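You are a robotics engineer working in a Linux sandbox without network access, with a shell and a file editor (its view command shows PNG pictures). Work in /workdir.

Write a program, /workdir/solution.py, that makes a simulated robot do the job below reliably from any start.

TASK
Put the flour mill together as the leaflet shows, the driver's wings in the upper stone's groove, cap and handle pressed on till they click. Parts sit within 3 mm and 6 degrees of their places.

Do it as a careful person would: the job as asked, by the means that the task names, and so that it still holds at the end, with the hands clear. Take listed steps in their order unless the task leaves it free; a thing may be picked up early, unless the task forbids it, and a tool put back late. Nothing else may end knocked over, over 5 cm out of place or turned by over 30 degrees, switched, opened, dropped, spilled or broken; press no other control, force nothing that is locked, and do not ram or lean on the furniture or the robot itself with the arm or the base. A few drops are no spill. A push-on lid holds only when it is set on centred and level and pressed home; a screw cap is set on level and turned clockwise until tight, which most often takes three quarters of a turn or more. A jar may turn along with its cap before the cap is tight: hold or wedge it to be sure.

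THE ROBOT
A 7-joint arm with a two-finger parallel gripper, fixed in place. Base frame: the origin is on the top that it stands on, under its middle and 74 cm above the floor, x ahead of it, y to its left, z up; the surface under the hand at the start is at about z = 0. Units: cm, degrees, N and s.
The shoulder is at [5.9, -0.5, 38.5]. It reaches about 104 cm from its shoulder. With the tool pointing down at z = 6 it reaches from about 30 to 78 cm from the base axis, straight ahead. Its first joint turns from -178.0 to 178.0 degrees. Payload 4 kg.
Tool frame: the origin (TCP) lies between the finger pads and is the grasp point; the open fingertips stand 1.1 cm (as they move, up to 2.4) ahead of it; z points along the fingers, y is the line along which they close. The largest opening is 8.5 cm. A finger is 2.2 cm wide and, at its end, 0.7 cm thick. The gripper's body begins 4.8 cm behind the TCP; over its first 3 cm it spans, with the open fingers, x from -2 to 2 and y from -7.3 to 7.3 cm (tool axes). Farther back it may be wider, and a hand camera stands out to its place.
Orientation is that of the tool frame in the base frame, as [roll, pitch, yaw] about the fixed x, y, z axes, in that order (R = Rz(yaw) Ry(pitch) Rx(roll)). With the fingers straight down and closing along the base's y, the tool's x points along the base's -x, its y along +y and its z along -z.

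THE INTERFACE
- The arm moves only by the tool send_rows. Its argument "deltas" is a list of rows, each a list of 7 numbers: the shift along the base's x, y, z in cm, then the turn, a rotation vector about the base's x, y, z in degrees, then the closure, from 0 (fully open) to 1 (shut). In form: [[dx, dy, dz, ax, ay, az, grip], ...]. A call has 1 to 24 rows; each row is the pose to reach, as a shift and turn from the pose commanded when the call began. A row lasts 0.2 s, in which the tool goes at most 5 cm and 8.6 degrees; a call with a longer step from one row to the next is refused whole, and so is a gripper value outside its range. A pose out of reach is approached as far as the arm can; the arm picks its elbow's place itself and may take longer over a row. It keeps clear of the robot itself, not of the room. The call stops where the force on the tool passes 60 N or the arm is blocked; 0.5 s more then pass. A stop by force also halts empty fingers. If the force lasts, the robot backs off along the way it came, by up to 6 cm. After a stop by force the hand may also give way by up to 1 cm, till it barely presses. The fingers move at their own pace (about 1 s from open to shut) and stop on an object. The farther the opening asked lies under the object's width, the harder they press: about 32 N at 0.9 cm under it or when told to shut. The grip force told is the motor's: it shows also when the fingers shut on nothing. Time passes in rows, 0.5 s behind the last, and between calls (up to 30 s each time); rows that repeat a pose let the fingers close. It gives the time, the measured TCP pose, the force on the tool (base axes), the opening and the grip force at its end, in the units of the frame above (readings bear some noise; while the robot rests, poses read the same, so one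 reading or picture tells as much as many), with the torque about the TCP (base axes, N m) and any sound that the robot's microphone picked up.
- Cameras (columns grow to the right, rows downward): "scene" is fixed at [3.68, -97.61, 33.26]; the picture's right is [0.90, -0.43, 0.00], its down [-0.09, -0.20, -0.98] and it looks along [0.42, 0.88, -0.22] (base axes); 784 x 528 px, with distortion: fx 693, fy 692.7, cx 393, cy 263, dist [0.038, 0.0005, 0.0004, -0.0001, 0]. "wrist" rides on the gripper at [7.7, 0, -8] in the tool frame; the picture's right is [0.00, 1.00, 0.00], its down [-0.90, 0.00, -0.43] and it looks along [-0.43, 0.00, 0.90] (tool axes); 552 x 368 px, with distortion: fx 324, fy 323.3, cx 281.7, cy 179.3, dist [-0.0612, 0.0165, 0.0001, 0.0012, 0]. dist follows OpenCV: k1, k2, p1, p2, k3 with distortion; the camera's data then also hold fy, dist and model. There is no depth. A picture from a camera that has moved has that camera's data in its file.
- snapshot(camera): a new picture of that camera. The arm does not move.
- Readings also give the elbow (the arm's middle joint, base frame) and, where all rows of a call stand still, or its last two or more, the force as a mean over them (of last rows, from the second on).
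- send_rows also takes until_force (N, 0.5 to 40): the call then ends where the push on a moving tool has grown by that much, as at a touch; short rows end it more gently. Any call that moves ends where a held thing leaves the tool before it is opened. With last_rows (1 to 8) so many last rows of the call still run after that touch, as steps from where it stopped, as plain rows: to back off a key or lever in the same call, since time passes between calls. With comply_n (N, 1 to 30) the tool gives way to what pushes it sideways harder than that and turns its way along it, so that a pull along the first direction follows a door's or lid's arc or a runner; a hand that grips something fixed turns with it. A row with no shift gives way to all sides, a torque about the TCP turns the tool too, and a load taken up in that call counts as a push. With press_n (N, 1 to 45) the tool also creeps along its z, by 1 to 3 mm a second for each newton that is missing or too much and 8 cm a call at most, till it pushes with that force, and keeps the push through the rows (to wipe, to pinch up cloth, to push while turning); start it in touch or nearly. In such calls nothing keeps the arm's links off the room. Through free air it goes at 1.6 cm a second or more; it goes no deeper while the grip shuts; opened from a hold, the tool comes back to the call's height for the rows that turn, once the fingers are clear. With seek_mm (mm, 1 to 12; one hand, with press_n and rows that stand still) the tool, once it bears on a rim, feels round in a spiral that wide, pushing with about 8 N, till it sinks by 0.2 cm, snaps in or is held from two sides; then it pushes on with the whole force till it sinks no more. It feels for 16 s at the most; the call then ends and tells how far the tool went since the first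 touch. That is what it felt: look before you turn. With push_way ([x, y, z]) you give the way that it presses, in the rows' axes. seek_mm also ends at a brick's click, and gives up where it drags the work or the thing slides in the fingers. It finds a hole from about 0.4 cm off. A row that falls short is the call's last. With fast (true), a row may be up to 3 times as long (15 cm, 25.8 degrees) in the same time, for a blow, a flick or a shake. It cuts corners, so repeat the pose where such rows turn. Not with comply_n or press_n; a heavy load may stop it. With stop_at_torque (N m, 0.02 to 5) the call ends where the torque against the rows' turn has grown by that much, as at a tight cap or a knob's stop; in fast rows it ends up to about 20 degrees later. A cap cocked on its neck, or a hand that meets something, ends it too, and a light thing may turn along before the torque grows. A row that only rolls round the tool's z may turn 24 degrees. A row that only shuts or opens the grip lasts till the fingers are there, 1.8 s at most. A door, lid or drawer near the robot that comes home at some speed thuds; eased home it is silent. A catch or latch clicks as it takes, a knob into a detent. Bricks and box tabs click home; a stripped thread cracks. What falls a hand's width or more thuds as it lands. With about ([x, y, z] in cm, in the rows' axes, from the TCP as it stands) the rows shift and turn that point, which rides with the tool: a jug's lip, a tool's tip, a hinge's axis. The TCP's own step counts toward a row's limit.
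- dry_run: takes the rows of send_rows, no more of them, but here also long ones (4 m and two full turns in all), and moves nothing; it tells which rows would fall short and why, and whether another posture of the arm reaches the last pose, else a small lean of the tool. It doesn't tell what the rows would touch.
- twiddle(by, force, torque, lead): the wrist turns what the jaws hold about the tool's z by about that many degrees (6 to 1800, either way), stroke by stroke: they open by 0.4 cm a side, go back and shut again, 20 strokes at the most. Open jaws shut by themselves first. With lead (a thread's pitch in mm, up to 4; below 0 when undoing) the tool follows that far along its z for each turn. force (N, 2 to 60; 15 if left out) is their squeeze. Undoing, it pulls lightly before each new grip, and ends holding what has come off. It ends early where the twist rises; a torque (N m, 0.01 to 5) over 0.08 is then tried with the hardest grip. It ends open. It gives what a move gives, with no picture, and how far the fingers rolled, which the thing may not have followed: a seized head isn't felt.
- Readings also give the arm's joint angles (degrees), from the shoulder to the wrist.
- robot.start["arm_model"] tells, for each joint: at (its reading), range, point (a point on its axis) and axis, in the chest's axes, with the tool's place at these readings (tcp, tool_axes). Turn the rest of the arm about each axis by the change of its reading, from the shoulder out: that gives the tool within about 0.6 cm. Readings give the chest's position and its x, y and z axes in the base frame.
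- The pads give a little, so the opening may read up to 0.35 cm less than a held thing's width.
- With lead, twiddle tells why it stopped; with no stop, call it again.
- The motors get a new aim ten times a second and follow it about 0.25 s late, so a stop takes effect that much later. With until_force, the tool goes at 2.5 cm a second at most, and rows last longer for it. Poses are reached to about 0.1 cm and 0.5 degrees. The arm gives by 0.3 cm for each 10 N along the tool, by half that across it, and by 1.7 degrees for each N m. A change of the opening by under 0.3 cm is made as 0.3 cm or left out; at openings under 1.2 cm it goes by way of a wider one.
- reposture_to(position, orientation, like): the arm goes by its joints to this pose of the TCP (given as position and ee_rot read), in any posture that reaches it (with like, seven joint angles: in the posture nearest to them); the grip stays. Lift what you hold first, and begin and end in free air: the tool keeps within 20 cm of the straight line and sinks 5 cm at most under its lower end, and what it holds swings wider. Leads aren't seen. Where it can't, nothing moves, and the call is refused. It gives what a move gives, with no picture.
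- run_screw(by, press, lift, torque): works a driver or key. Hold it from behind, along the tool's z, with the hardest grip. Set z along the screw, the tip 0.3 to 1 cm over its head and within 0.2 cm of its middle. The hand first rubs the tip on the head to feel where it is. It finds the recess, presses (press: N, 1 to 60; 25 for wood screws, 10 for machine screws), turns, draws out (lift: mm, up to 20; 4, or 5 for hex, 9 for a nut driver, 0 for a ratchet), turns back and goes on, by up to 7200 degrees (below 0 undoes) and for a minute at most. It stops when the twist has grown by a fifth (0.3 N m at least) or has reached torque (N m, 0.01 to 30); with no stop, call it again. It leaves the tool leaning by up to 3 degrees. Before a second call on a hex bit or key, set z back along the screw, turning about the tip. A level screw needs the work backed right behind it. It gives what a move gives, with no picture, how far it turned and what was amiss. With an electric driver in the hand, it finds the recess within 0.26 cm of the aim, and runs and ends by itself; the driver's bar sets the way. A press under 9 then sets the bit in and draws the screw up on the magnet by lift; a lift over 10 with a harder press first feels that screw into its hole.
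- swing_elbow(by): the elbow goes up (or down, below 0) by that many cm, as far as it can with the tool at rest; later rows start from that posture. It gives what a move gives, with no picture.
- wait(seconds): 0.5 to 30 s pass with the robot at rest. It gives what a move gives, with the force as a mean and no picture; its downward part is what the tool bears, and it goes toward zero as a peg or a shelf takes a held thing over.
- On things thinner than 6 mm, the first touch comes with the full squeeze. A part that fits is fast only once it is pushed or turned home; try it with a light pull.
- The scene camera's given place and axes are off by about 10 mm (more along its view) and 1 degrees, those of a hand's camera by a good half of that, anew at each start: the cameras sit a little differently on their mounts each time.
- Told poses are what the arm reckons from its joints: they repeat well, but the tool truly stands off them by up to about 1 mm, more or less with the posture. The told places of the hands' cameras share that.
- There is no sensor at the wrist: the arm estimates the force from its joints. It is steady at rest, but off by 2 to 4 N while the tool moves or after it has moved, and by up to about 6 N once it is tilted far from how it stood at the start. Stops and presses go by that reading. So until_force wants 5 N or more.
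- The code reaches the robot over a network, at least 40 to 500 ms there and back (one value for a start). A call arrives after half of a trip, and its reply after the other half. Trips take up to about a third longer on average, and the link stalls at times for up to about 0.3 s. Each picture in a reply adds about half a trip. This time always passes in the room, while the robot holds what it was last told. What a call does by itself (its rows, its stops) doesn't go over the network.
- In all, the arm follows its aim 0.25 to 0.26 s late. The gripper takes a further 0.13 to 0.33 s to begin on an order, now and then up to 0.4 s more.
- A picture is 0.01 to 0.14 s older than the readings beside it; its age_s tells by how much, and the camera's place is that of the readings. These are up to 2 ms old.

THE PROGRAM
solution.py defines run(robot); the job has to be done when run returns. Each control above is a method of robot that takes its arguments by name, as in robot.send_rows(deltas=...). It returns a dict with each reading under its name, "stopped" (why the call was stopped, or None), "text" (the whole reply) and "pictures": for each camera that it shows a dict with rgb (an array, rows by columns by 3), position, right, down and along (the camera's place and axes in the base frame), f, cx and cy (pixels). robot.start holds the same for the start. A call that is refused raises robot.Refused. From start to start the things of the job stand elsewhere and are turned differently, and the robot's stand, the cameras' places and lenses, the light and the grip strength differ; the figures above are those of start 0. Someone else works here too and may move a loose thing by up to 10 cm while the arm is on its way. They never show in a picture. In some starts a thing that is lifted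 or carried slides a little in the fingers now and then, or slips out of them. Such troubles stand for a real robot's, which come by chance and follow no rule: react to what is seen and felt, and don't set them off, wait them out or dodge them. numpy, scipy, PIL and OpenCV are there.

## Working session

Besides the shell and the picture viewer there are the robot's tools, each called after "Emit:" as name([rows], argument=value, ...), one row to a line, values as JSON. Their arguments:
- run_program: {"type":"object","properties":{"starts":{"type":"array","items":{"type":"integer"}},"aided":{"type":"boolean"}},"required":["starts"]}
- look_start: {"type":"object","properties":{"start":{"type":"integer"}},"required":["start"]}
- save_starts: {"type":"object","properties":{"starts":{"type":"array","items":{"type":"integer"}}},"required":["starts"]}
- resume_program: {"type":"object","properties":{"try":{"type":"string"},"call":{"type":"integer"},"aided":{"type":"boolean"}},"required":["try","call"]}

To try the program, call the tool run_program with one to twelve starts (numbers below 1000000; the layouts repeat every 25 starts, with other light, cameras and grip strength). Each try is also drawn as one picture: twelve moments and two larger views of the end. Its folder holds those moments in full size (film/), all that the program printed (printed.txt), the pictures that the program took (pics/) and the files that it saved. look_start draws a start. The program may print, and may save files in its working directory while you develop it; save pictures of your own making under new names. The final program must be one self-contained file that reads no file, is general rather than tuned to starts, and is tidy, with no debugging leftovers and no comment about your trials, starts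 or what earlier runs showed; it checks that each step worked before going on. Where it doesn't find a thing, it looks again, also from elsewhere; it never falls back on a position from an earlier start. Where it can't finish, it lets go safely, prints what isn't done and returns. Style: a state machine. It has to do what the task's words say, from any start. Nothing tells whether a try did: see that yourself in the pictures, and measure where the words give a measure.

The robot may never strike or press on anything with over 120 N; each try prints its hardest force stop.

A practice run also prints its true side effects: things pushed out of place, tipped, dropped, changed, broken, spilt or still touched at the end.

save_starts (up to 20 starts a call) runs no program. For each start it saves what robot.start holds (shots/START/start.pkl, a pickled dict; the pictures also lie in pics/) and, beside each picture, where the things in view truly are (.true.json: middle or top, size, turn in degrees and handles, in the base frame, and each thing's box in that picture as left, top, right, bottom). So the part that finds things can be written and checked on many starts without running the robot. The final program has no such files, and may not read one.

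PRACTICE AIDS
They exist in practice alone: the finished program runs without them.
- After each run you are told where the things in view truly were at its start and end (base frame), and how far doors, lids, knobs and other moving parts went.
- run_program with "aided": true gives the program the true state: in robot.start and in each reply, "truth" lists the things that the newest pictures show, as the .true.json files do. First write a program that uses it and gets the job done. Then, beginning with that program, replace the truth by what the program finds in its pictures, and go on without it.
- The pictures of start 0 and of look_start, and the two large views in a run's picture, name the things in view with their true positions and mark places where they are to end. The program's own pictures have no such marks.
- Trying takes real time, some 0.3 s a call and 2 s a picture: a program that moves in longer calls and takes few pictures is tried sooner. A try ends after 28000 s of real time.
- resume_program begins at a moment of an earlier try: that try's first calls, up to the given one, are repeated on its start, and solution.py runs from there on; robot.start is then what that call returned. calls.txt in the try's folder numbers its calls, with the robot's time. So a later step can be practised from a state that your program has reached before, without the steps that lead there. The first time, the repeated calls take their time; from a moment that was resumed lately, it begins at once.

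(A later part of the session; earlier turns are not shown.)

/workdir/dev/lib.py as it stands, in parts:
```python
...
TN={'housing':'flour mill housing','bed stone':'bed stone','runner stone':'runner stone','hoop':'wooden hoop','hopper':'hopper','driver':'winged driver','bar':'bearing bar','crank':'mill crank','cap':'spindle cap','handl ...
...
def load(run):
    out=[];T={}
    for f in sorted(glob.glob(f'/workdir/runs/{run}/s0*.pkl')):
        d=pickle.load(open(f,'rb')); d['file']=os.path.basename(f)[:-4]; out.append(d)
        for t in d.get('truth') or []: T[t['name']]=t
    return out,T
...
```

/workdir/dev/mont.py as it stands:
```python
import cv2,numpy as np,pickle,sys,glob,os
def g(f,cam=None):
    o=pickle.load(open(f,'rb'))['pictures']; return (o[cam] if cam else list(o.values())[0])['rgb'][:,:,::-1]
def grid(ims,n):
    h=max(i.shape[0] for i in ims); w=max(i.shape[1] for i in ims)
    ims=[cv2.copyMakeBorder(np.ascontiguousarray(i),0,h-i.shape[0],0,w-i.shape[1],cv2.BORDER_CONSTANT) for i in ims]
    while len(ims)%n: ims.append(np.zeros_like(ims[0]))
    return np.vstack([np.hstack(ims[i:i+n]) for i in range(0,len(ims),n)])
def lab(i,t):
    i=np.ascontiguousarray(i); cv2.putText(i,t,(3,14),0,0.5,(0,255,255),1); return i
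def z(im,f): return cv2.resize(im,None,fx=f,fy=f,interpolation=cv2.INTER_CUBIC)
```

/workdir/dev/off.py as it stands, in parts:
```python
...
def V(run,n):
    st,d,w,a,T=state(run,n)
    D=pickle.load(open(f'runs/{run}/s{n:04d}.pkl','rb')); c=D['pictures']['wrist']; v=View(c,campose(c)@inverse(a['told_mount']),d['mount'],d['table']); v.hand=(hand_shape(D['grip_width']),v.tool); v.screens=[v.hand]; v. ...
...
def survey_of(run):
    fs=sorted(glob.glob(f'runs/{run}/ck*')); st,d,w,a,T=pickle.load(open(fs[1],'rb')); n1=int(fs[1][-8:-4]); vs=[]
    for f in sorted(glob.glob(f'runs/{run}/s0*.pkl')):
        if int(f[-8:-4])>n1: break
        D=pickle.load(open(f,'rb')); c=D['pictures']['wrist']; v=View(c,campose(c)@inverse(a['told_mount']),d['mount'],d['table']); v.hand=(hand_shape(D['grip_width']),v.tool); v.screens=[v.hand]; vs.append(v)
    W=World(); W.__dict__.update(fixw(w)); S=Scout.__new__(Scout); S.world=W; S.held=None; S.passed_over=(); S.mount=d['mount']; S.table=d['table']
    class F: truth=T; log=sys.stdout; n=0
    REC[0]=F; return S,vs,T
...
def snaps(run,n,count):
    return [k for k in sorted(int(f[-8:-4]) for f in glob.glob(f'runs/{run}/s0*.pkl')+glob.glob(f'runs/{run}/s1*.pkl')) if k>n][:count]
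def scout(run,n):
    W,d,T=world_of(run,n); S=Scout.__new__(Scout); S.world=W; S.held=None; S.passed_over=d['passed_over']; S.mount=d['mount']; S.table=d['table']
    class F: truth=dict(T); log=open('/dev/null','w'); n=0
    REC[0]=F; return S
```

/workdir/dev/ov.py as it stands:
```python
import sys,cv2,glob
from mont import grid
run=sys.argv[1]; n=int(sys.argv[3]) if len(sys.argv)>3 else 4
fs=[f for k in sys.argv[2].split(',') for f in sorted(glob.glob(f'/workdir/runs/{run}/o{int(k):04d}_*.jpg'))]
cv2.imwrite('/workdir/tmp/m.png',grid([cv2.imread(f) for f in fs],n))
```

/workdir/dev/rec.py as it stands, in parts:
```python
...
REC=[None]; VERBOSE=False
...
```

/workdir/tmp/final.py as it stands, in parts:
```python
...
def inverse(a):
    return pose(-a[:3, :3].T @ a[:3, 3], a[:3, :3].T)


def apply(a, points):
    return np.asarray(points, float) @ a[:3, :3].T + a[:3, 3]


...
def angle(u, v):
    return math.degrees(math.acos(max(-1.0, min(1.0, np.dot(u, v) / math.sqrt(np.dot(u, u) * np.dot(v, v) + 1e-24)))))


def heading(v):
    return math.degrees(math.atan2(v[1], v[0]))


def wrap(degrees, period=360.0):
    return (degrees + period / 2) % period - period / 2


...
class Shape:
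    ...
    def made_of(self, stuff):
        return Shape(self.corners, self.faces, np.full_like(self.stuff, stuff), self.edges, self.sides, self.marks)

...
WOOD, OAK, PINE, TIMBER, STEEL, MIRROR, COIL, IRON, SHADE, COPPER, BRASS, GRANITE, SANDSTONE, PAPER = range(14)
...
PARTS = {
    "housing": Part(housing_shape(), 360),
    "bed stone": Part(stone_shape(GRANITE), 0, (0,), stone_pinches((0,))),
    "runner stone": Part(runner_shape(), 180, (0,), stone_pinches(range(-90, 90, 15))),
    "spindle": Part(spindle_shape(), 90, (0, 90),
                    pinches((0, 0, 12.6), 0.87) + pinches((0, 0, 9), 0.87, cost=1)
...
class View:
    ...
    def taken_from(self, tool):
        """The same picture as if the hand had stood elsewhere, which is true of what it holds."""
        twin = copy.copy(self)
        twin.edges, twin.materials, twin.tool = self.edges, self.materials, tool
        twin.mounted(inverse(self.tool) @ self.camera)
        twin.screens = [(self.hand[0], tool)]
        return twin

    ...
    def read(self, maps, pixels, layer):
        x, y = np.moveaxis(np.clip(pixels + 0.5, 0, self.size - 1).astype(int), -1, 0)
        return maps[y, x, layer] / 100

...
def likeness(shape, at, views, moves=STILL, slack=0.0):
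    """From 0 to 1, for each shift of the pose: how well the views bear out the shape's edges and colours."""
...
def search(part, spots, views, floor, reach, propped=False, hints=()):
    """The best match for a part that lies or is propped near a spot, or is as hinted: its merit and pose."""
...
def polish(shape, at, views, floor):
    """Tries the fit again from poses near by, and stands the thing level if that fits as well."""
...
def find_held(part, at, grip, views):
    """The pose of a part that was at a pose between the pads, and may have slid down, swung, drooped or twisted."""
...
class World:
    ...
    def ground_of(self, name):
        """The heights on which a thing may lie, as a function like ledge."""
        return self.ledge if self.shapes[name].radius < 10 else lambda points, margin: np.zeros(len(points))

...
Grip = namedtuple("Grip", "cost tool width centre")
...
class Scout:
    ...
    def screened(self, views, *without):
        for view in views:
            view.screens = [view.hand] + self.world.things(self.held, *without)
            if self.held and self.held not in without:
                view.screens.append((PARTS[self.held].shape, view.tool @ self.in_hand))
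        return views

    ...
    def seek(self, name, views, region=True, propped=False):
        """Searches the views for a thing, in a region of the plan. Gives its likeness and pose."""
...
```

```bash
cd /workdir && cat dev/lib.py | head -30; cat > dev/t59.py <<'E'
# replay of the in-hand fits of one part, for variants of its shape
exec(open('dev/off.py').read())
name=sys.argv[1]
def variants():
    base=PARTS[name].shape; out={'now':base}
    if name=='crank':
        b=base.made_of(STEEL); b.stuff=base.stuff.copy(); b.stuff[(np.abs(b.normals[:,2])<0.3)&(b.areas>1e-6)]=MIRROR; out['sides']=b
        c=base.made_of(MIRROR); c.stuff[0]=STEEL; out['edges']=c
    return out
VAR=variants(); tot={k:[] for k in VAR}
for d in sorted(glob.glob('runs/03[167]_*')+glob.glob('runs/04[4-9]_*')):
    run=d[5:]; cks=sorted(glob.glob(d+'/ck*'))
    for k,f in enumerate(cks[:-1]):
        st,D,w,a,T=pickle.load(open(f,'rb'))
        if st!='align' or D['step'][2][0]!=name: continue
        n0,n1=int(f[-8:-4]),int(cks[k+1][-8:-4]); ns=[n for n in snaps(run,n0,5) if n<=n1]
        if not ns: continue
        grip=Grip(*D['grip'][2]); vs=[V(run,n) for n in ns]; line=f'{run:12s} {n0} {grip.centre.round(1)}'
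        S=scout(run,ns[0]); S.held=name
        for key,shape in VAR.items():
            part=copy.copy(PARTS[name]); part.shape=shape; ih=D['in_hand']; res=[]
            for i,v in enumerate(vs[:3]):
                views=[e.taken_from(v.tool) for e in vs[max(i-1,0):i]]+S.screened([v],name)
                at=find_held(part,v.tool@ih,grip,views); ih=inverse(v.tool)@at; t=v.truth.get(TN[name])
                if t: res.append((np.linalg.norm(apply(at,shape.middle)-t['centre']),abs(wrap(heading(at[:3,0])-t['yaw'],part.period or 1)),abs(angle(at[:3,2],Z)-t['tilt']),likeness(shape,at,views)[0]))
            if res:
                r=np.array(res); tot[key].append(r.max(0)); line+=f' | {key} {r[:,0].max():.2f} y{r[:,1].max():.1f} t{r[:,2].max():.1f} L{r[:,3].mean():.2f}'
        print(line,flush=True)
for k,v in tot.items(): print(k,np.mean(v,0).round(2),np.median(v,0).round(2))
E
time python dev/t59.py crank
```

```text
import glob,pickle,os,sys,json,time
for _f in sorted(glob.glob('/workdir/src/[a-m]_*.py')): exec(compile(open(_f).read(),_f,'exec'))
exec(open('/workdir/dev/rec.py').read()); VERBOSE=True
from mont import grid,lab,z as zoom
NOM=pose([7.68,0.01,-8.1],turn(y=-25.5)[:3,:3]@np.array([[0,-1,0],[1,0,0],[0,0,1.]]))
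def tool_of(r): return pose(r['position'],Rotation.from_euler('xyz',r['ee_rot'],degrees=True).as_matrix())
def campose(c): return pose(c['position'],np.c_[c['right'],c['down'],c['along']])
TN={'housing':'flour mill housing','bed stone':'bed stone','runner stone':'runner stone','hoop':'wooden hoop','hopper':'hopper','driver':'winged driver','bar':'bearing bar','crank':'mill crank','cap':'spindle cap','handle':'crank handle','spring':'short spring','spindle':'spindle','drawer':'flour drawer','leaflet':'flour mill leaflet','board1':'hopper board','board2':'millstone board'}
SURVEY=[0,1,2,3,4,6,7,8,9,11]
def load(run):
    out=[];T={}
    for f in sorted(glob.glob(f'/workdir/runs/{run}/s0*.pkl')):
        d=pickle.load(open(f,'rb')); d['file']=os.path.basename(f)[:-4]; out.append(d)
        for t in d.get('truth') or []: T[t['name']]=t
    return out,T
SHAPES={k:p.shape for k,p in PARTS.items()}
HAND=hand_shape(8.52)
def mkviews(D,mount):
    vs=[]
    for d in D:
        c=d['pictures']['wrist']; v=View(c,campose(c)@inverse(NOM),mount,None); v.hand=(hand_shape(d['grip_width']),v.tool); v.screens=[v.hand]; v.tag=d['tag']; v.name=d['file']; vs.append(v)
    t=table_colour(vs[:3])
    for v in vs: v.table=t
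    return vs
031_start0   537 [0.  0.  1.2] | now 0.15 y0.3 t1.3 L0.54 | sides 0.15 y0.3 t1.3 L0.54 | edges 0.15 y0.3 t1.3 L0.47
031_start1   586 [0.  0.8 0.8] | now 0.23 y0.1 t1.1 L0.51 | sides 0.23 y0.1 t1.1 L0.44 | edges 0.23 y0.1 t1.1 L0.44
031_start1   620 [0.  0.8 0.8] | now 0.28 y1.0 t0.5 L0.56 | sides 0.23 y0.9 t0.4 L0.54 | edges 0.23 y0.9 t0.4 L0.47
031_start1   657 [0.  0.8 0.8] | now 0.17 y0.8 t0.7 L0.56 | sides 0.17 y0.8 t0.7 L0.52 | edges 0.17 y0.8 t0.7 L0.47
031_start1   693 [0.  0.8 0.8] | now 0.22 y1.4 t2.0 L0.56 | sides 0.22 y1.4 t2.0 L0.55 | edges 0.22 y1.4 t2.0 L0.48
031_start1   730 [0.  0.8 0.8] | now 0.19 y0.9 t0.9 L0.57 | sides 0.19 y0.9 t0.9 L0.53 | edges 0.19 y0.9 t0.9 L0.47
031_start1   769 [0.  0.8 0.8] | now 0.17 y1.2 t0.2 L0.56 | sides 0.17 y1.1 t0.4 L0.53 | edges 0.17 y1.1 t0.4 L0.46
031_start1   806 [0.  0.8 0.8] | now 0.13 y0.9 t1.0 L0.56 | sides 0.10 y0.9 t1.0 L0.53 | edges 0.13 y0.9 t1.0 L0.47
031_start1   842 [0.  0.8 0.8] | now 0.24 y0.3 t0.4 L0.55 | sides 0.27 y0.5 t0.2 L0.54 | edges 0.27 y0.5 t0.2 L0.47
031_start1   879 [0.  0.8 0.8] | now 0.29 y1.0 t1.0 L0.56 | sides 0.22 y1.0 t1.1 L0.52 | edges 0.16 y1.0 t1.1 L0.46
031_start1   916 [0.  0.8 0.8] | now 0.21 y0.8 t0.7 L0.56 | sides 0.21 y0.8 t0.7 L0.53 | edges 0.21 y0.8 t0.7 L0.47
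031_start1   1010 [0.  0.  1.2] | now 0.24 y0.4 t1.9 L0.49 | sides 0.18 y0.2 t0.6 L0.52 | edges 0.18 y0.2 t0.6 L0.46
031_start11  545 [0.  0.  1.2] | now 0.19 y0.5 t0.6 L0.60 | sides 0.16 y0.5 t0.8 L0.62 | edges 0.16 y0.5 t0.8 L0.53
031_start12  598 [0.  0.  1.2] | now 0.31 y0.9 t2.8 L0.55 | sides 0.31 y0.9 t2.8 L0.55 | edges 0.22 y0.9 t1.0 L0.49
031_start2   532 [0.  0.  1.2] | now 0.10 y0.2 t1.4 L0.50 | sides 0.09 y0.2 t1.5 L0.48 | edges 0.16 y0.1 t0.6 L0.49
031_start3   582 [0.  0.  1.2] | now 0.11 y0.8 t0.8 L0.49 | sides 0.08 y0.6 t0.7 L0.53 | edges 0.11 y0.6 t1.3 L0.49
031_start4   653 [0.  0.  1.2] | now 0.22 y0.1 t0.8 L0.51 | sides 0.22 y0.1 t0.7 L0.55 | edges 0.22 y0.1 t0.8 L0.47
031_start5   540 [0.  0.  1.2] | now 0.26 y0.1 t3.9 L0.50 | sides 0.16 y0.2 t1.1 L0.54 | edges 0.42 y0.4 t4.3 L0.48
031_start6   617 [8.2 0.  1.9] | now 0.11 y0.4 t0.1 L0.44 | sides 0.10 y0.5 t0.3 L0.47 | edges 0.10 y0.5 t0.3 L0.51
031_start8   552 [0.  0.  1.2] | now 0.16 y0.0 t0.7 L0.53 | sides 0.16 y0.0 t0.7 L0.56 | edges 0.16 y0.0 t0.7 L0.48
031_start9   583 [0.  0.  1.2] | now 0.39 y1.8 t5.7 L0.48 | sides 0.21 y0.4 t0.9 L0.48 | edges 0.21 y0.5 t0.9 L0.43
036_start1   537 [0.  0.8 0.8] | now 1.19 y13.0 t0.8 L0.30 | sides 0.19 y1.1 t0.6 L0.42 | edges 0.19 y1.1 t0.6 L0.42
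036_start1   600 [0.  0.8 0.8] | now 0.29 y2.4 t1.5 L0.67 | sides 0.20 y0.7 t1.3 L0.56 | edges 0.22 y1.0 t1.4 L0.52
036_start1   637 [0.  0.  1.2] | now 0.28 y0.8 t2.7 L0.56 | sides 0.28 y0.8 t2.7 L0.56 | edges 0.28 y0.8 t2.7 L0.50
036_start13  529 [0.  0.  1.2] | now 0.20 y0.1 t2.8 L0.55 | sides 0.20 y0.1 t2.8 L0.55 | edges 0.08 y0.0 t0.2 L0.48
036_start16  530 [0.  0.  1.2] | now 0.15 y0.4 t0.9 L0.56 | sides 0.19 y0.4 t1.0 L0.55 | edges 0.23 y0.4 t1.1 L0.49
036_start24  704 [8.2 0.  1.9] | now 0.08 y1.0 t0.5 L0.47 | sides 0.07 y1.0 t1.2 L0.45 | edges 0.08 y1.0 t1.5 L0.50
036_start32  625 [0.  0.  1.2] | now 0.18 y0.1 t0.2 L0.60 | sides 0.09 y0.3 t0.5 L0.58 | edges 0.09 y0.3 t0.5 L0.50
036_start39  665 [0.  0.  1.2] | now 0.26 y0.9 t1.6 L0.48 | sides 0.12 y0.6 t0.5 L0.52 | edges 0.20 y0.6 t2.6 L0.47
036_start44  536 [0.  0.  1.2] | now 0.14 y0.6 t0.6 L0.58 | sides 0.14 y0.6 t0.6 L0.60 | edges 0.14 y0.6 t0.6 L0.52
036_start48  560 [0.  0.  1.2] | now 0.13 y0.8 t3.7 L0.51 | sides 0.18 y0.6 t1.0 L0.55 | edges 0.16 y0.6 t1.1 L0.49
036_start50  589 [0.  0.  1.2] | now 0.11 y0.5 t0.5 L0.56 | sides 0.11 y0.5 t0.5 L0.57 | edges 0.11 y0.5 t0.5 L0.50
036_start58  614 [0.  0.  1.2] | now 0.21 y0.6 t0.6 L0.50 | sides 0.21 y0.6 t0.6 L0.54 | edges 0.21 y0.6 t0.5 L0.48
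037_start18  651 [0.  0.  1.2] | now 0.19 y1.2 t0.4 L0.57 | sides 0.19 y1.2 t0.4 L0.57 | edges 0.19 y1.2 t0.4 L0.51
044_start28  535 [0.  0.  1.2] | now 0.29 y1.9 t5.4 L0.47 | sides 0.20 y0.1 t0.6 L0.48 | edges 0.26 y1.9 t5.4 L0.43
044_start29  629 [0.  0.  1.2] | now 0.16 y0.1 t0.1 L0.57 | sides 0.16 y0.1 t0.1 L0.59 | edges 0.16 y0.1 t0.1 L0.50
044_start31  588 [8.2 0.  1.9] | now 0.26 y1.8 t9.2 L0.49 | sides 0.12 y0.6 t0.6 L0.55 | edges 0.13 y0.8 t0.6 L0.50
044_start33  560 [0.  0.  1.2] | now 0.21 y0.6 t0.2 L0.49 | sides 0.21 y0.6 t0.2 L0.53 | edges 0.21 y0.4 t0.1 L0.47
044_start34  618 [0.  0.  1.2] | now 0.33 y1.2 t3.3 L0.53 | sides 0.25 y1.6 t2.2 L0.53 | edges 0.25 y1.6 t2.2 L0.49
044_start36  665 [0.  0.  1.2] | now 0.17 y0.8 t0.6 L0.57 | sides 0.17 y0.8 t0.6 L0.56 | edges 0.31 y0.4 t3.4 L0.50
044_start37  611 [0.  0.  1.2] | now 0.15 y0.4 t1.1 L0.54 | sides 0.15 y0.4 t1.1 L0.53 | edges 0.10 y0.4 t1.1 L0.47
044_start43  562 [0.  0.  1.2] | now 0.28 y0.9 t3.2 L0.56 | sides 0.28 y0.9 t5.6 L0.56 | edges 0.24 y0.8 t0.2 L0.48
044_start46  530 [0.  0.  1.2] | now 0.17 y0.9 t0.3 L0.55 | sides 0.17 y0.9 t1.7 L0.56 | edges 0.17 y0.9 t0.3 L0.52
044_start47  544 [0.  0.  1.2] | now 0.48 y1.7 t6.7 L0.52 | sides 0.26 y1.0 t2.7 L0.53 | edges 0.23 y1.0 t2.7 L0.48
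044_start57  558 [0.  0.  1.2] | now 0.18 y0.4 t0.8 L0.55 | sides 0.18 y0.4 t0.8 L0.54 | edges 0.18 y0.4 t0.8 L0.50
044_start69  525 [0.  0.  1.2] | now 0.16 y0.9 t1.3 L0.58 | sides 0.16 y0.9 t1.3 L0.59 | edges 0.15 y0.9 t1.3 L0.51
now [0.23 1.04 1.69 0.57] [0.2  0.79 0.93 0.58]
sides [0.18 0.64 1.12 0.57] [0.18 0.62 0.79 0.58]
edges [0.19 0.67 1.16 0.52] [0.19 0.63 0.79 0.52]
real	8m36.630s
user	8m24.654s
sys	0m1.234s
```

```bash
cd /workdir && cat src/h_world.py src/k_eyes.py
```

```text
# ----------------------------------------------------------------------------
# What is known to be where, and how much room that leaves the hand
# ----------------------------------------------------------------------------

class World:
    def __init__(self):
        self.shapes = {name: part.shape for name, part in PARTS.items()}
        self.shapes.update(stand=ROBOT_STAND, socket=SOCKET, peg=PEG)
        self.at = {"stand": np.eye(4)}
        self.boards = []
        self.keep_out = np.zeros((0, 3))
        self.table = np.zeros(PLAN.shape[:2])
        self.unseen_below = 27.0
        self.pile = DECK
        self.wall = (X, math.inf)

    def things(self, *without):
        return [(self.shapes[name], at) for name, at in self.at.items() if name not in without]

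    def cloud(self, *without):
        return np.vstack([apply(at, shape.cloud) for shape, at in self.things(*without)] + [self.keep_out])

    def floor(self, points, margin=0.0):
        """The height of the table or board under each point."""
        height = np.zeros(len(points))
        for board in self.boards:
            local = (points[:, :2] - board[:2, 3]) @ board[:2, :2]
            height[(np.abs(local) < np.array([14, 15]) + margin).all(1)] = BOARD
        return height

    def ledge(self, points, margin=0.0):
        """The height of the floor, or of the mill, on which a loose thing would lie at each point."""
        height = self.floor(points, margin)
        if "housing" in self.at:
            local = (points[:, :2] - self.at["housing"][:2, 3]) @ self.at["housing"][:2, :2]
            height[(np.abs(local + (0, 1.25)) < np.array([8.5, 8.25]) + margin).all(1)] = DECK
            height[np.linalg.norm(local, axis=1) < 5 + margin] = self.pile
        return height

    def ground_of(self, name):
        """The heights on which a thing may lie, as a function like ledge."""
        return self.ledge if self.shapes[name].radius < 10 else lambda points, margin: np.zeros(len(points))

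    def height_over_floor(self, points):
        return (points[:, 2] - np.maximum(self.floor(points, 0.4), self.unseen_below)).min()

    def to_wall(self, points):
        facing, wall = self.wall
        return wall - np.max(points @ facing)

    def free_plan(self, *without):
        """For each square of the plan, how far it is from the things."""
        free = np.ones(PLAN.shape[:2], np.uint8)
        for shape, at in self.things(*without):
            squares = np.round(apply(at, shape.corners)[:, 1::-1] - PLAN[0, 0, ::-1]).astype(np.int32)
            cv2.fillConvexPoly(free, cv2.convexHull(squares), 0)
        return cv2.distanceTransform(free, cv2.DIST_L2, 3)

    def gap(self, frame, boxes, cloud):
        """How near boxes that ride with a frame come to the floor or to a cloud of points."""
        corners = apply(frame, corners_of(boxes))
        return min(cloud_gap(frame, boxes, cloud), self.height_over_floor(corners), self.to_wall(corners))

    def room(self, tool, opening, cloud, held=None):
        """The least gap that the hand, and a thing held at a pose in the tool's frame, leave."""
        gaps = [self.gap(tool, finger_boxes(opening), cloud), self.gap(tool, BODY_BOXES, cloud) - 0.2,
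                self.to_wall(elbow_for(tool)) - 9.0]
        if held:
            shape, in_hand = held
            gaps.append(self.gap(tool @ in_hand, shape.bounds, cloud))
        return min(gaps)


# ----------------------------------------------------------------------------
# Moving about and looking
# ----------------------------------------------------------------------------

PLAINEST_FIRST = ("hopper", "bed stone", "runner stone", "bar", "driver", "cap", "drawer", "hoop", "crank", "spring",
                  "handle")


class Setback(Exception):
    """A step did not go as planned."""


class Scout:
    """Takes the hand from place to place, and keeps the world up to date with what its camera sees."""

    def __init__(self, robot):
        self.arm = Arm(robot)
        self.world = World()
        self.mount = self.arm.told_mount
        self.table = np.zeros(4)
        self.held = None
        self.in_hand = None
        self.passed_over = ()

    def load(self):
        return (PARTS[self.held].shape, self.in_hand) if self.held else None

    def way_to(self, goal):
        """The legs of a clear way to a pose, or None. A load stays low for as long as it can."""
        here, there = self.arm.stance(), stance(goal)
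        bulk = round(self.arm.opening, 1), self.world.cloud(self.held), self.load()
        first = low_start(self.world, here, there, *bulk) if self.held else []
        rest = first and route(self.world, first[-1][1], there, *bulk)
        return first + rest if rest else route(self.world, here, there, *bulk)

    def travel(self, goal, pace):
        """Follows a clear way to a pose. False if something stopped it."""
        legs, to_wall = self.way_to(goal), self.world.to_wall
        if legs is None:
            raise Setback("no clear way")
        dbg("go", stance(goal), "over", legs[0][1][2], len(legs))  #dbg
        for a, b, bulge in legs:
            spin = 70 if min(to_wall(elbow_for(from_stance(end))) for end in (a, b)) > 26 else 35
            pieces = math.ceil(abs(b[5] - a[5]) / spin + 1e-6) if np.abs(b - a).max() > 0.02 else 0
            for k in range(pieces):
                if not self.arm.follow(leg(a, b, bulge, pace, k / pieces, 1 / pieces)):
                    return False
                self.arm.lift_elbow(to_wall(self.arm.elbow) < min(18, to_wall(elbow_for(self.arm.aim)) - 4))
        return True

    def untangle(self):
        """Sets the arm's posture right, high over the table and with the wrist nearly straight."""
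        arm = self.arm
        dbg("!! untangle", arm.joints)  #dbg
        arm.move_by(Z * max(37 - arm.aim[2, 3], 0), 3.0, until_force=20)
        bearing, *_, spin = arm.stance()
        neutral = from_stance([np.clip(bearing, -35, 35), 50, 37, 0, -33, np.clip(spin, -120, 120)])
        with suppress(Setback, arm.robot.Refused):
            self.travel(neutral, 3.0)
            if arm.tool[2, 3] > 32:
                arm.reposture(neutral)

    def go(self, goal, pace=4.5):
        """Goes through free air to a pose."""
        if self.arm.stuck or self.arm.tangled() and not self.held:
            self.untangle()
        if not self.travel(goal, pace):
            raise Setback("stopped on the way: " + self.arm.stopped)

    def snap(self):
        view = View(self.arm.picture(), self.arm.tool, self.mount, self.table)
        view.hand = (hand_shape(self.arm.opening), self.arm.tool)
        view.screens = [view.hand]
        return view

    def screened(self, views, *without):
        for view in views:
            view.screens = [view.hand] + self.world.things(self.held, *without)
            if self.held and self.held not in without:
                view.screens.append((PARTS[self.held].shape, view.tool @ self.in_hand))
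        return views

    def look(self, target, distance, slant, count, name=None, eyes=()):
        """Pictures of a place from several sides; if a part is named, with little in front of it."""
        views, eyes, cloud = [], list(eyes), self.world.cloud()
        specks = apply(self.world.at[name], self.world.shapes[name].specks) if name else np.array([target])
        for _ in range(count):
            choices = []
            for cost, tool in viewpoints(self.mount, np.asarray(target), distance, slant, eyes, self.arm.stance()[5]):
                if len(choices) == 25:
                    break
                if self.world.room(tool, FULL_OPENING, cloud) > 2.0:
                    eye, covered = (tool @ self.mount)[:3, 3], np.zeros(len(specks), bool)
                    for shape, at in self.world.things(name):
                        covered |= hidden(shape, apply(inverse(at), eye), apply(inverse(at), specks))
                    choices.append((cost + 5 * covered.mean(), tool))
            choices.sort(key=lambda choice: choice[0])
            goal = next((tool for _, tool in choices[:6] if self.way_to(tool)), None)
            if goal is None:
                return views + (self.look(target, distance + 6, slant, count - len(views), name, eyes)
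                                if distance < 70 else [])
            self.go(goal)
            views.append(self.snap())
            eyes.append(views[-1].eye)
        return views

    def seek(self, name, views, region=True, propped=False):
        """Searches the views for a thing, in a region of the plan. Gives its likeness and pose."""
        part, world = PARTS[name], self.world
        shape, floor = part.shape, world.ground_of(name)
        free = world.free_plan(name, "peg", *self.passed_over) > 1.0
        if name == "board":
            free &= world.floor(SQUARES).reshape(free.shape) == 0
        amount = plan_map(shape.stuff[0], floor(SQUARES, 0.0) + part.sprawl[:, 2].max() / 2, self.screened(views, name))
        allowed = (free | propped) & (world.table > 2) & region
        spots, reach = likely_spots(part, amount, free, allowed, 4), max(3.0, 0.45 * shape.radius)
        if name == "housing":
            spots += likely_spots(Part(bush_shape(), 0), plan_map(STEEL, BUSH_TOP, views), free, allowed, 4)
        hints = self.spindle_hints(views, allowed) if name == "spindle" else []
        score, at = search(part, spots, views, floor, reach, propped, hints)
        if score < FOUND and shape.radius > 10:
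            everywhere = SQUARES[(SQUARES % int(1.4 * reach) == 0).all(1) & allowed.ravel()]
            score, at = max((score, at), search(part, everywhere, views, floor, reach), key=score_of)
        dbg("seek", name, score, err(name, at))  #dbg
        return score, at

    def spindle_hints(self, views, allowed):
        """Likely poses of the spindle, which may stand in its socket or have come to lean at any slant."""
        def is_allowed(points):
            return sample(allowed.astype(np.float32), points[:, None, 1::-1] - PLAN[0, 0, ::-1])[:, 0] > 0.5

        socket, ends = self.world.at.get("socket"), stretches(views)
        hints = [socket @ turn(z=yaw) for yaw in (0, 30, 60) if socket is not None and is_allowed(socket[None, :3, 3])]
        if len(ends):
            known = np.vstack([apply(at, shape.cloud) for shape, at in self.world.things("spindle")])
            strange = is_allowed(ends.mean(1)) & (KDTree(known).query(ends)[0].max(1) > 1.0)
            hints += rod_poses(PARTS["spindle"].shape, ends[strange], views)
        return hints

    def survey(self, aside):
        """Looks round, turned aside by some degrees; learns how the camera sits, and notes where things are."""
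        world = self.world = World()
        self.arm.open_to(FULL_OPENING)
        self.arm.move_by(Z * max(38 - self.arm.tool[2, 3], 0), 4)
        views = []
        for bearing, radius, out in ((45, 42, -10), (35, 54, -28), (0, 54, -28), (-35, 54, -28), (-45, 42, -10),
                                     (0, 40, -5)):
            self.go(from_stance([bearing + aside, radius, 47, 0, out, 0]))
            views.append(self.snap())
        self.table = table_colour(views)
        for view in views:
            view.table = self.table
        world.table = table_top(views)
        region = True
        for name in ("housing", "leaflet"):
            score, at = self.seek(name, views, region)
            if score < FOUND - 0.08:
                raise Setback(f"the {name} is not to be seen")
            world.at[name], region = at, np.linalg.norm(PLAN - at[:2, 3], axis=2) < 45
        world.unseen_below = 17.5
        views += self.calibrate(views)
        self.find_boards(views)
        for board in world.boards:
            eyes = []
            for x, y in ((-7, -7), (7, -7), (7, 7), (-7, 7)):
                views += self.look(apply(board, (x, y, BOARD)), 40, 18, 1, eyes=eyes[-1:])
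                eyes.append(views[-1].eye)
        world.table = table_top(self.screened(views))
        facing = world.at["housing"][:3, 0]
        world.wall = facing, (SQUARES[world.table.ravel() > 0] @ facing[:2]).max()
        dbg("wall", world.wall[1] - world.at["housing"][:3, 3] @ facing)  #dbg
        world.at["leaflet"] = settle(PARTS["leaflet"].shape, world.at["leaflet"], self.screened(views, "leaflet"), 1.5)
        dbg("leaflet", err("leaflet", world.at["leaflet"]))  #dbg
        self.find_boards(views)
        self.find_socket(views)
        for name in 2 * PLAINEST_FIRST:
            if name not in world.at:
                score, at = self.seek(name, views)
                if score > FOUND:
                    world.at[name] = at
        world.unseen_below = 0.0

    def calibrate(self, older):
        """Learns the camera's true place on the hand from close views of the housing, from all round."""
        world, part = self.world, PARTS["housing"]
        views, centre = [], apply(world.at["housing"], (0, -1.25, DECK))
        for distance, slant in ((30, 5), (25, 30), (23, 20), (28, 35), (22, 15), (25, 30), (34, 25)):
            views += self.look(centre, distance, slant, 1, eyes=[view.eye for view in views])
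        _, at = search(part, [centre[:2]], self.screened(views, "housing"), world.floor, 2.5)
        self.mount, (world.at["housing"],) = calibrate([(part.shape, on_table(at))], views, self.mount,
                                                       np.geomspace(10, 1, 20))
        for view in older + views:
            view.mounted(self.mount)
        dbg("mount", change(self.arm.told_mount, self.mount), likeness(part.shape, world.at["housing"], views), err("housing", world.at["housing"]))  #dbg
        return views

    def find_boards(self, views):
        self.world.boards = []
        for _ in range(2):
            score, at = self.seek("board", views)
            if score > FOUND - 0.08:
                self.world.boards.append(settle(PARTS["board"].shape, at, views, 0.5))

    def find_socket(self, views):
        """Finds the corner of a board at which the spindle stands in its socket."""
        shape, moves, guesses = PARTS["spindle"].shape + SOCKET + PEG, lattice(2.4, 0.3), []
        for board, yaw in product(self.world.boards, (0, 90, 180, 270)):
            at = board @ turn(z=yaw) @ SOCKET_AT
            near = clearest(self.screened(views), shape, at, 5)
            scores = likeness(shape, at, near, moves, 0.2)
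            guesses.append((scores.max(), pose(moves[scores.argmax()]) @ at))
        score, at = max(guesses, key=score_of, default=(0, None))
        dbg("socket", np.array([g[0] for g in guesses]), err("spindle", at))  #dbg
        if score > 0.25:
            self.world.at.update(socket=at, peg=at, spindle=at)

    def measure(self, name):
        """Looks closely at a loose part where it is thought to be. Gives how well it matches there."""
        part, world = PARTS[name], self.world
        centre = apply(world.at[name], part.shape.middle)
        if name == "spindle" and world.at[name][2, 2] > 0.9:
            views = self.screened(self.look(centre + 3 * Z, 22, 45, 3, name), name)
            at = max((fit(part.shape, world.at[name] @ turn(z=yaw), views, leeway((0.15, 0.15, 0.1), (2, 2, 20)),
                          about=np.zeros(3))[0] for yaw in (0, 22, 45, 67)),
                     key=lambda at: likeness(part.shape, at, views)[0])
            score = likeness(part.shape, at, views)[0]
        else:
            views = self.screened(self.look(centre, 16 + 1.2 * part.shape.radius, 28, 3, name), name)
            floor = world.ground_of(name)
            score, at = search(part, [centre[:2]], views, floor, 2.0, name != "housing", [world.at[name]])
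            if at is not None:
                score, at = polish(part.shape, at, views, floor)
        dbg("measure", name, score, err(name, at)); show(f"measure {name}", views, part.shape, at)  #dbg
        if score > FOUND:
            world.at[name] = at
        return score

    def find(self, name):
        """Looks for a part that is not where it was thought to be: round about there, then all over the table."""
        world = self.world
        last, best = world.at.pop(name, None), (FOUND, None)
        grid = SQUARES[(SQUARES % 28 == 0).all(1) & (world.table.ravel() > 0)]
        grid = grid[np.abs(np.linalg.norm(grid - SHOULDER_AT[:2], axis=1) - 60) < 42]
        rounds = [(sorted(grid, key=heading), 1, world.table > -1)]
        if last is not None:
            rounds.insert(0, ([last[:2, 3]], 3, np.linalg.norm(PLAN - last[:2, 3], axis=2) < 20))
            world.keep_out = apply(last, PARTS[name].shape.cloud)
        for places, count, region in rounds:
            views = [view for x, y in places for view in self.look((x, y, 2.0), 38, 20, count)]
            for _ in range(3):
                score, at = self.seek(name, views, region, name != "housing")
                if score < FOUND - 0.1:
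                    break
                world.at[name] = at
                best = max(best, (self.measure(name), world.at.pop(name)), key=score_of)
                if best[0] > SURE - 0.04:
                    break
                region = region & (np.linalg.norm(PLAN - apply(at, PARTS[name].shape.middle)[:2], axis=2) > 4)
            if best[0] > SURE - 0.04:
                break
        if best[1] is not None:
            world.at[name], world.keep_out = best[1], world.keep_out[:0]
        return best[1] is not None
```

```bash
cd /workdir && python dev/ov.py 044_start31 678,711,731 3 && echo ok
```

```text
ok
```

View /workdir/tmp/m.png

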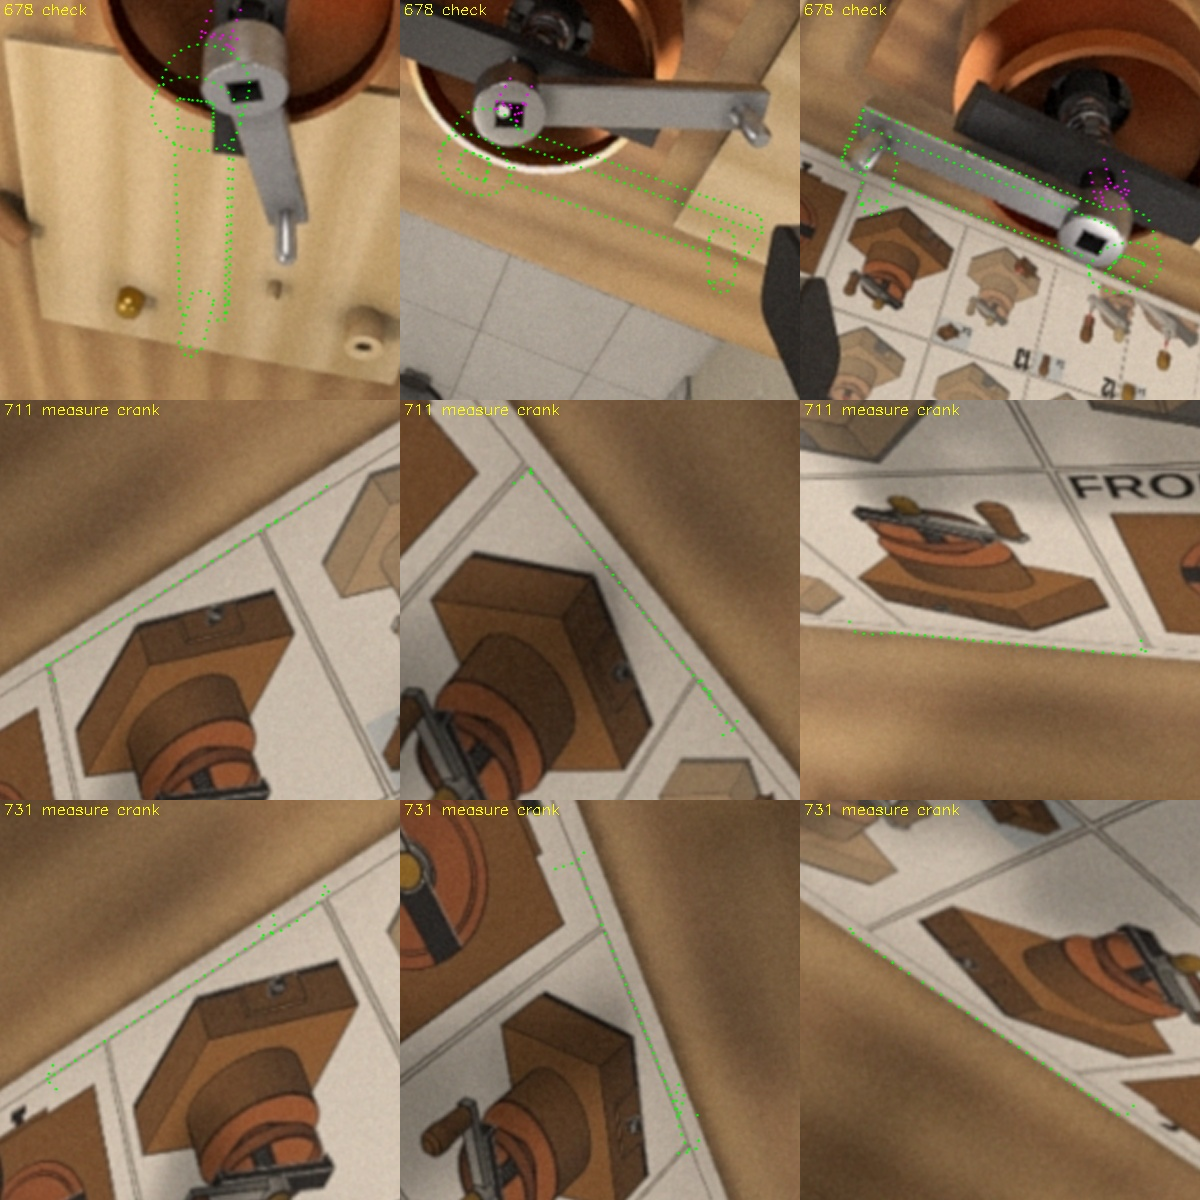

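```bash
cd /workdir && head -20 dev/t53.py dev/t51.py; cat src/a_math.py | sed -n 1,105p; for f in runs/03[167]_start*/log.txt runs/044_start*/log.txt; do awk '/^== /{p=$0; sub(/^== [a-z_]* /,"",p)} /^check/{s=$0; gsub(/[][]/," ",s); split(s,a," "); print p"|"a[2]"|"a[3]"|"a[4]}' $f; done | python -c "
import sys,numpy as np,collections
R=collections.defaultdict(list)
for l in sys.stdin:
    p,*v=l.strip().split('|'); R[p].append([float(x) for x in v])
for p,v in R.items():
    v=np.array(v); print(p,len(v),'score',np.percentile(v[:,0],[0,5,50]).round(2),'aside',np.percentile(v[:,1],[50,90,100]).round(2),'h',np.percentile(v[:,2],[50,90,100]).round(2))"
```

```text
==> dev/t53.py <==
# see_placed on all hoop checks
exec(open('dev/off.py').read()); exec(open('src/n_job.py').read())
for d in sorted(glob.glob('runs/03[16]_*'))[int(sys.argv[1])::2]:
    L=open(d+'/log.txt').read().split('\n'); run=d[5:]; c=0
    for i,l in enumerate(L):
        if l=='== check hoop' and c<3:
            c+=1; ns=[]
            for j in range(i+1,len(L)):
                if L[j].startswith('check '): break
                if L[j].endswith('snap'): ns.append(int(L[j].split(']')[0].strip(' [')))
            W,dd,T=world_of(run,ns[0]); J=Job.__new__(Job); J.world=W; J.step=STEPS[5]; J.parking=False; J.turned=dd['turned']; J.held=None
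            views=J.screened([V(run,k) for k in ns[:3]],'hoop'); t0=time.time()
            sc,at=J.see_placed(views,W.at['hoop']); print(run,ns[-1],round(sc,2),terr('hoop',at,views[-1]),f'{time.time()-t0:.0f}s')

==> dev/t51.py <==
# held-part harness: t51.py part[,part] [variant file] ; prints errors after two see_held
exec(open('dev/off.py').read())
if len(sys.argv)>2 and sys.argv[2]!='-': exec(open(sys.argv[2]).read())
names=[n.replace('_',' ') for n in sys.argv[1].split(',')]
only=sys.argv[3].split(',') if len(sys.argv)>3 else None
def cases(name):
    for d in sorted(glob.glob('runs/02[89]_*')+glob.glob('runs/03[16789]_*')+glob.glob('runs/04?_*')):
        if not os.path.exists(d+'/log.txt') or only and not any(d.endswith(o) for o in only): continue
        L=open(d+'/log.txt').read().split('\n'); first=False
        for i,l in enumerate(L):
            if l.startswith('gripped'): first=True
            if l=='== align '+name and first:
                first=False
                hs=[int(L[j-1].split(']')[0].strip(' [')) for j in range(i+1,min(i+14,len(L))) if L[j].startswith('held') and 'ERR' in L[j]][:2]
                if len(hs)==2: yield d[5:],hs
def NT(v): return globals()[v[1]](*v[2][:len(globals()[v[1]]._fields)])
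ims=[]
for name in names:
  E=[]; t0=time.time()
  for run,hs in cases(name):
"""Puts the flour mill together.

The hand camera surveys the table, and is calibrated on the mill's housing. Each part is found by matching a model
of it to the edges and colours in the pictures. Then, in the leaflet's order, it is picked up, seen again between the
fingers, lowered to its seat by feel, pressed home where it needs that, and checked by eye. The state machine is Job.
"""

import copy
import math
from collections import Counter, namedtuple
from contextlib import suppress
from functools import cached_property, lru_cache
from itertools import combinations, product

import cv2
import numpy as np
from scipy.linalg import block_diag
from scipy.spatial import KDTree
from scipy.spatial.transform import Rotation

# ----------------------------------------------------------------------------
# Poses: 4 x 4 matrices, in cm and degrees
# ----------------------------------------------------------------------------

X, Y, Z = np.eye(3)


def unit(v):
    v = np.asarray(v, float)
    return v / np.maximum(np.linalg.norm(v, axis=-1, keepdims=True), 1e-12)


def pose(place=(0, 0, 0), axes=None):
    out = np.eye(4)
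    out[:3, 3] = place
    if axes is not None:
        out[:3, :3] = axes
    return out


def shift(x=0.0, y=0.0, z=0.0):
    return pose((x, y, z))


def turn(x=0.0, y=0.0, z=0.0):
    """The turn by a rotation vector."""
    return pose(axes=cv2.Rodrigues(np.radians([float(x), float(y), float(z)]))[0])


def inverse(a):
    return pose(-a[:3, :3].T @ a[:3, 3], a[:3, :3].T)


def apply(a, points):
    return np.asarray(points, float) @ a[:3, :3].T + a[:3, 3]


def rotvec(a):
    return Rotation.from_matrix(a[:3, :3]).as_rotvec(degrees=True)


def nudged(a, step, about=None):
    """The pose a, turned by step[3:] about a point (its origin) and shifted by step[:3]."""
    about = a[:3, 3] if about is None else np.asarray(about, float)
    return pose(about + step[:3]) @ turn(*step[3:]) @ pose(-about) @ a


def change(a, b):
    """The step that takes the pose a to the pose b."""
    return np.r_[b[:3, 3] - a[:3, 3], rotvec(b @ inverse(a))]


def angle(u, v):
    return math.degrees(math.acos(max(-1.0, min(1.0, np.dot(u, v) / math.sqrt(np.dot(u, u) * np.dot(v, v) + 1e-24)))))


def heading(v):
    return math.degrees(math.atan2(v[1], v[0]))


def wrap(degrees, period=360.0):
    return (degrees + period / 2) % period - period / 2


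def swing(u, v):
    """The least turn that takes the direction u to v."""
    return turn(*(unit(np.cross(u, v)) * angle(u, v)))


def apart(a, b):
    """How far two poses are from each other, with ten degrees for a centimetre."""
    return np.linalg.norm(change(a, b) * (1, 1, 1, 0.1, 0.1, 0.1))


def between(a, b, share):
    return nudged(a, change(a, b) * share)


def raised(a, height):
    return shift(z=height) @ a


def on_table(a):
    """The pose, stood level on the table."""
    return shift(*a[:2, 3]) @ turn(z=heading(a[:3, 0]))
bed stone 36 score [0.53 0.58 0.64] aside [0.06 0.1  0.13] h [0.07 0.08 0.13]
runner stone 48 score [0.46 0.49 0.56] aside [0.11 0.42 0.89] h [0.04 0.08 0.11]
spindle 35 score [0.32 0.33 0.38] aside [0.1  0.14 0.17] h [0.04 0.08 0.1 ]
driver 35 score [0.34 0.34 0.39] aside [0.14 0.19 0.24] h [0.04 0.1  0.12]
spring 35 score [0.4  0.41 0.45] aside [0.13 0.27 0.36] h [0.12 0.22 0.26]
hoop 51 score [0.34 0.39 0.42] aside [0.12 0.6  2.01] h [0.06 0.95 3.54]
hopper 34 score [0.54 0.56 0.6 ] aside [0.11 0.23 0.34] h [0.04 0.08 0.09]
bar 34 score [0.55 0.56 0.6 ] aside [0.16 0.28 0.3 ] h [0.04 0.08 0.12]
crank 37 score [0.19 0.32 0.49] aside [0.26 0.43 0.73] h [0.1  0.78 3.66]
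cap 33 score [0.56 0.59 0.65] aside [0.18 0.39 0.4 ] h [0.13 0.16 0.22]
handle 34 score [0.1  0.47 0.57] aside [0.29 0.43 0.89] h [0.15 0.2  0.69]
drawer 33 score [0.41 0.42 0.45] aside [0.11 0.14 0.18] h [0.13 0.18 0.22]
```

```bash
cd /workdir && cat > dev/t60.py <<'E'
# crank on the table: survey seek and measure, for two shapes
exec(open('dev/off.py').read()); VERBOSE=False
base=PARTS['crank'].shape; b=base.made_of(STEEL); b.stuff=base.stuff.copy(); b.stuff[(np.abs(b.normals[:,2])<0.3)&(b.areas>1e-6)]=MIRROR
name='crank'
for d in (sorted(glob.glob('runs/036_*'))+sorted(glob.glob('runs/044_*')))[int(sys.argv[1])::2]:
    run=d[5:]; L=open(d+'/log.txt').read().split('\n'); line=f'{run:12s}'
    i=next((i for i,l in enumerate(L) if l.startswith('measure crank')),None)
    if i is None: continue
    ns=[int(l.split(']')[0].strip(' [')) for l in L[:i] if l.endswith('snap')][-3:]
    S0,vs,T=survey_of(run); REC[0].log=open('/dev/null','w'); t=T[TN[name]]; S0.world.at.pop(name,None)
    S=scout(run,ns[0]); views=S.screened([V(run,n) for n in ns],name); t2=views[-1].truth.get(TN[name],t)
    for shape in (base,b):
        PARTS[name].shape=shape; part=PARTS[name]
        sc,at=S0.seek(name,vs); line+=f" | seek {sc:.2f} e{np.linalg.norm(apply(at,shape.middle)-t['centre']):.2f}"
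        fl=S.world.ground_of(name); c=apply(S.world.at[name],shape.middle)
        sc,at=search(part,[c[:2]],views,fl,2.0,True,[S.world.at[name]]); sc,at=polish(shape,at,views,fl)
        line+=f" meas {sc:.2f} e{np.linalg.norm(apply(at,shape.middle)-t2['centre']):.2f} t{angle(at[:3,2],Z)-t2['tilt']:+.0f}"
    print(line,flush=True)
E
(python dev/t60.py 0 > tmp/a.txt 2>&1 &  python dev/t60.py 1 > tmp/b.txt 2>&1; wait); sort tmp/a.txt tmp/b.txt
```

```text
036_start1   | seek 0.56 e0.20 meas 0.60 e0.16 t-1 | seek 0.40 e0.22 meas 0.47 e0.16 t-1
036_start13  | seek 0.54 e0.12 meas 0.51 e0.06 t+0 | seek 0.55 e0.12 meas 0.56 e0.06 t+0
036_start16  | seek 0.57 e0.16 meas 0.52 e0.11 t+0 | seek 0.57 e0.16 meas 0.57 e0.11 t+0
036_start24  | seek 0.55 e0.08 meas 0.50 e0.05 t+0 | seek 0.56 e0.08 meas 0.56 e0.05 t+0
036_start32  | seek 0.54 e0.10 meas 0.54 e0.09 t+0 | seek 0.54 e0.10 meas 0.57 e0.09 t+0
036_start39  | seek 0.57 e0.10 meas 0.54 e0.07 t+0 | seek 0.56 e0.10 meas 0.53 e0.07 t+0
036_start44  | seek 0.54 e0.15 meas 0.54 e0.13 t+0 | seek 0.53 e0.15 meas 0.55 e0.13 t+0
036_start48  | seek 0.43 e1.19 meas 0.53 e0.06 t+0 | seek 0.57 e0.13 meas 0.56 e0.06 t+0
036_start50  | seek 0.53 e0.25 meas 0.56 e0.17 t+0 | seek 0.56 e0.25 meas 0.60 e0.17 t+0
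036_start58  | seek 0.51 e0.10 meas 0.53 e0.07 t+0 | seek 0.52 e0.10 meas 0.56 e0.07 t+0
044_start28  | seek 0.53 e0.18 meas 0.54 e0.09 t+0 | seek 0.53 e0.18 meas 0.56 e0.09 t+0
044_start29  | seek 0.51 e0.04 meas 0.56 e0.08 t+0 | seek 0.53 e0.04 meas 0.60 e0.08 t+0
044_start31  | seek 0.55 e0.09 meas 0.53 e0.10 t+0 | seek 0.59 e0.09 meas 0.60 e0.10 t+1
044_start33  | seek 0.56 e0.04 meas 0.55 e0.07 t+0 | seek 0.57 e0.04 meas 0.58 e0.07 t+0
044_start34  | seek 0.53 e0.14 meas 0.53 e0.11 t+0 | seek 0.55 e0.14 meas 0.58 e0.11 t+0
044_start36  | seek 0.56 e0.11 meas 0.53 e0.08 t+0 | seek 0.58 e0.11 meas 0.57 e0.08 t+0
044_start37  | seek 0.56 e0.16 meas 0.57 e0.14 t+0 | seek 0.58 e0.16 meas 0.59 e0.14 t+0
044_start43  | seek 0.54 e0.21 meas 0.56 e0.12 t+0 | seek 0.56 e0.19 meas 0.58 e0.11 t+0
044_start46  | seek 0.53 e0.08 meas 0.56 e0.11 t+0 | seek 0.56 e0.08 meas 0.61 e0.11 t+0
044_start47  | seek 0.55 e0.16 meas 0.55 e0.13 t+0 | seek 0.56 e0.16 meas 0.58 e0.13 t+0
044_start57  | seek 0.54 e0.20 meas 0.56 e0.15 t+0 | seek 0.58 e0.20 meas 0.59 e0.15 t+0
044_start69  | seek 0.54 e0.14 meas 0.51 e0.07 t+0 | seek 0.57 e0.14 meas 0.57 e0.07 t+0
```

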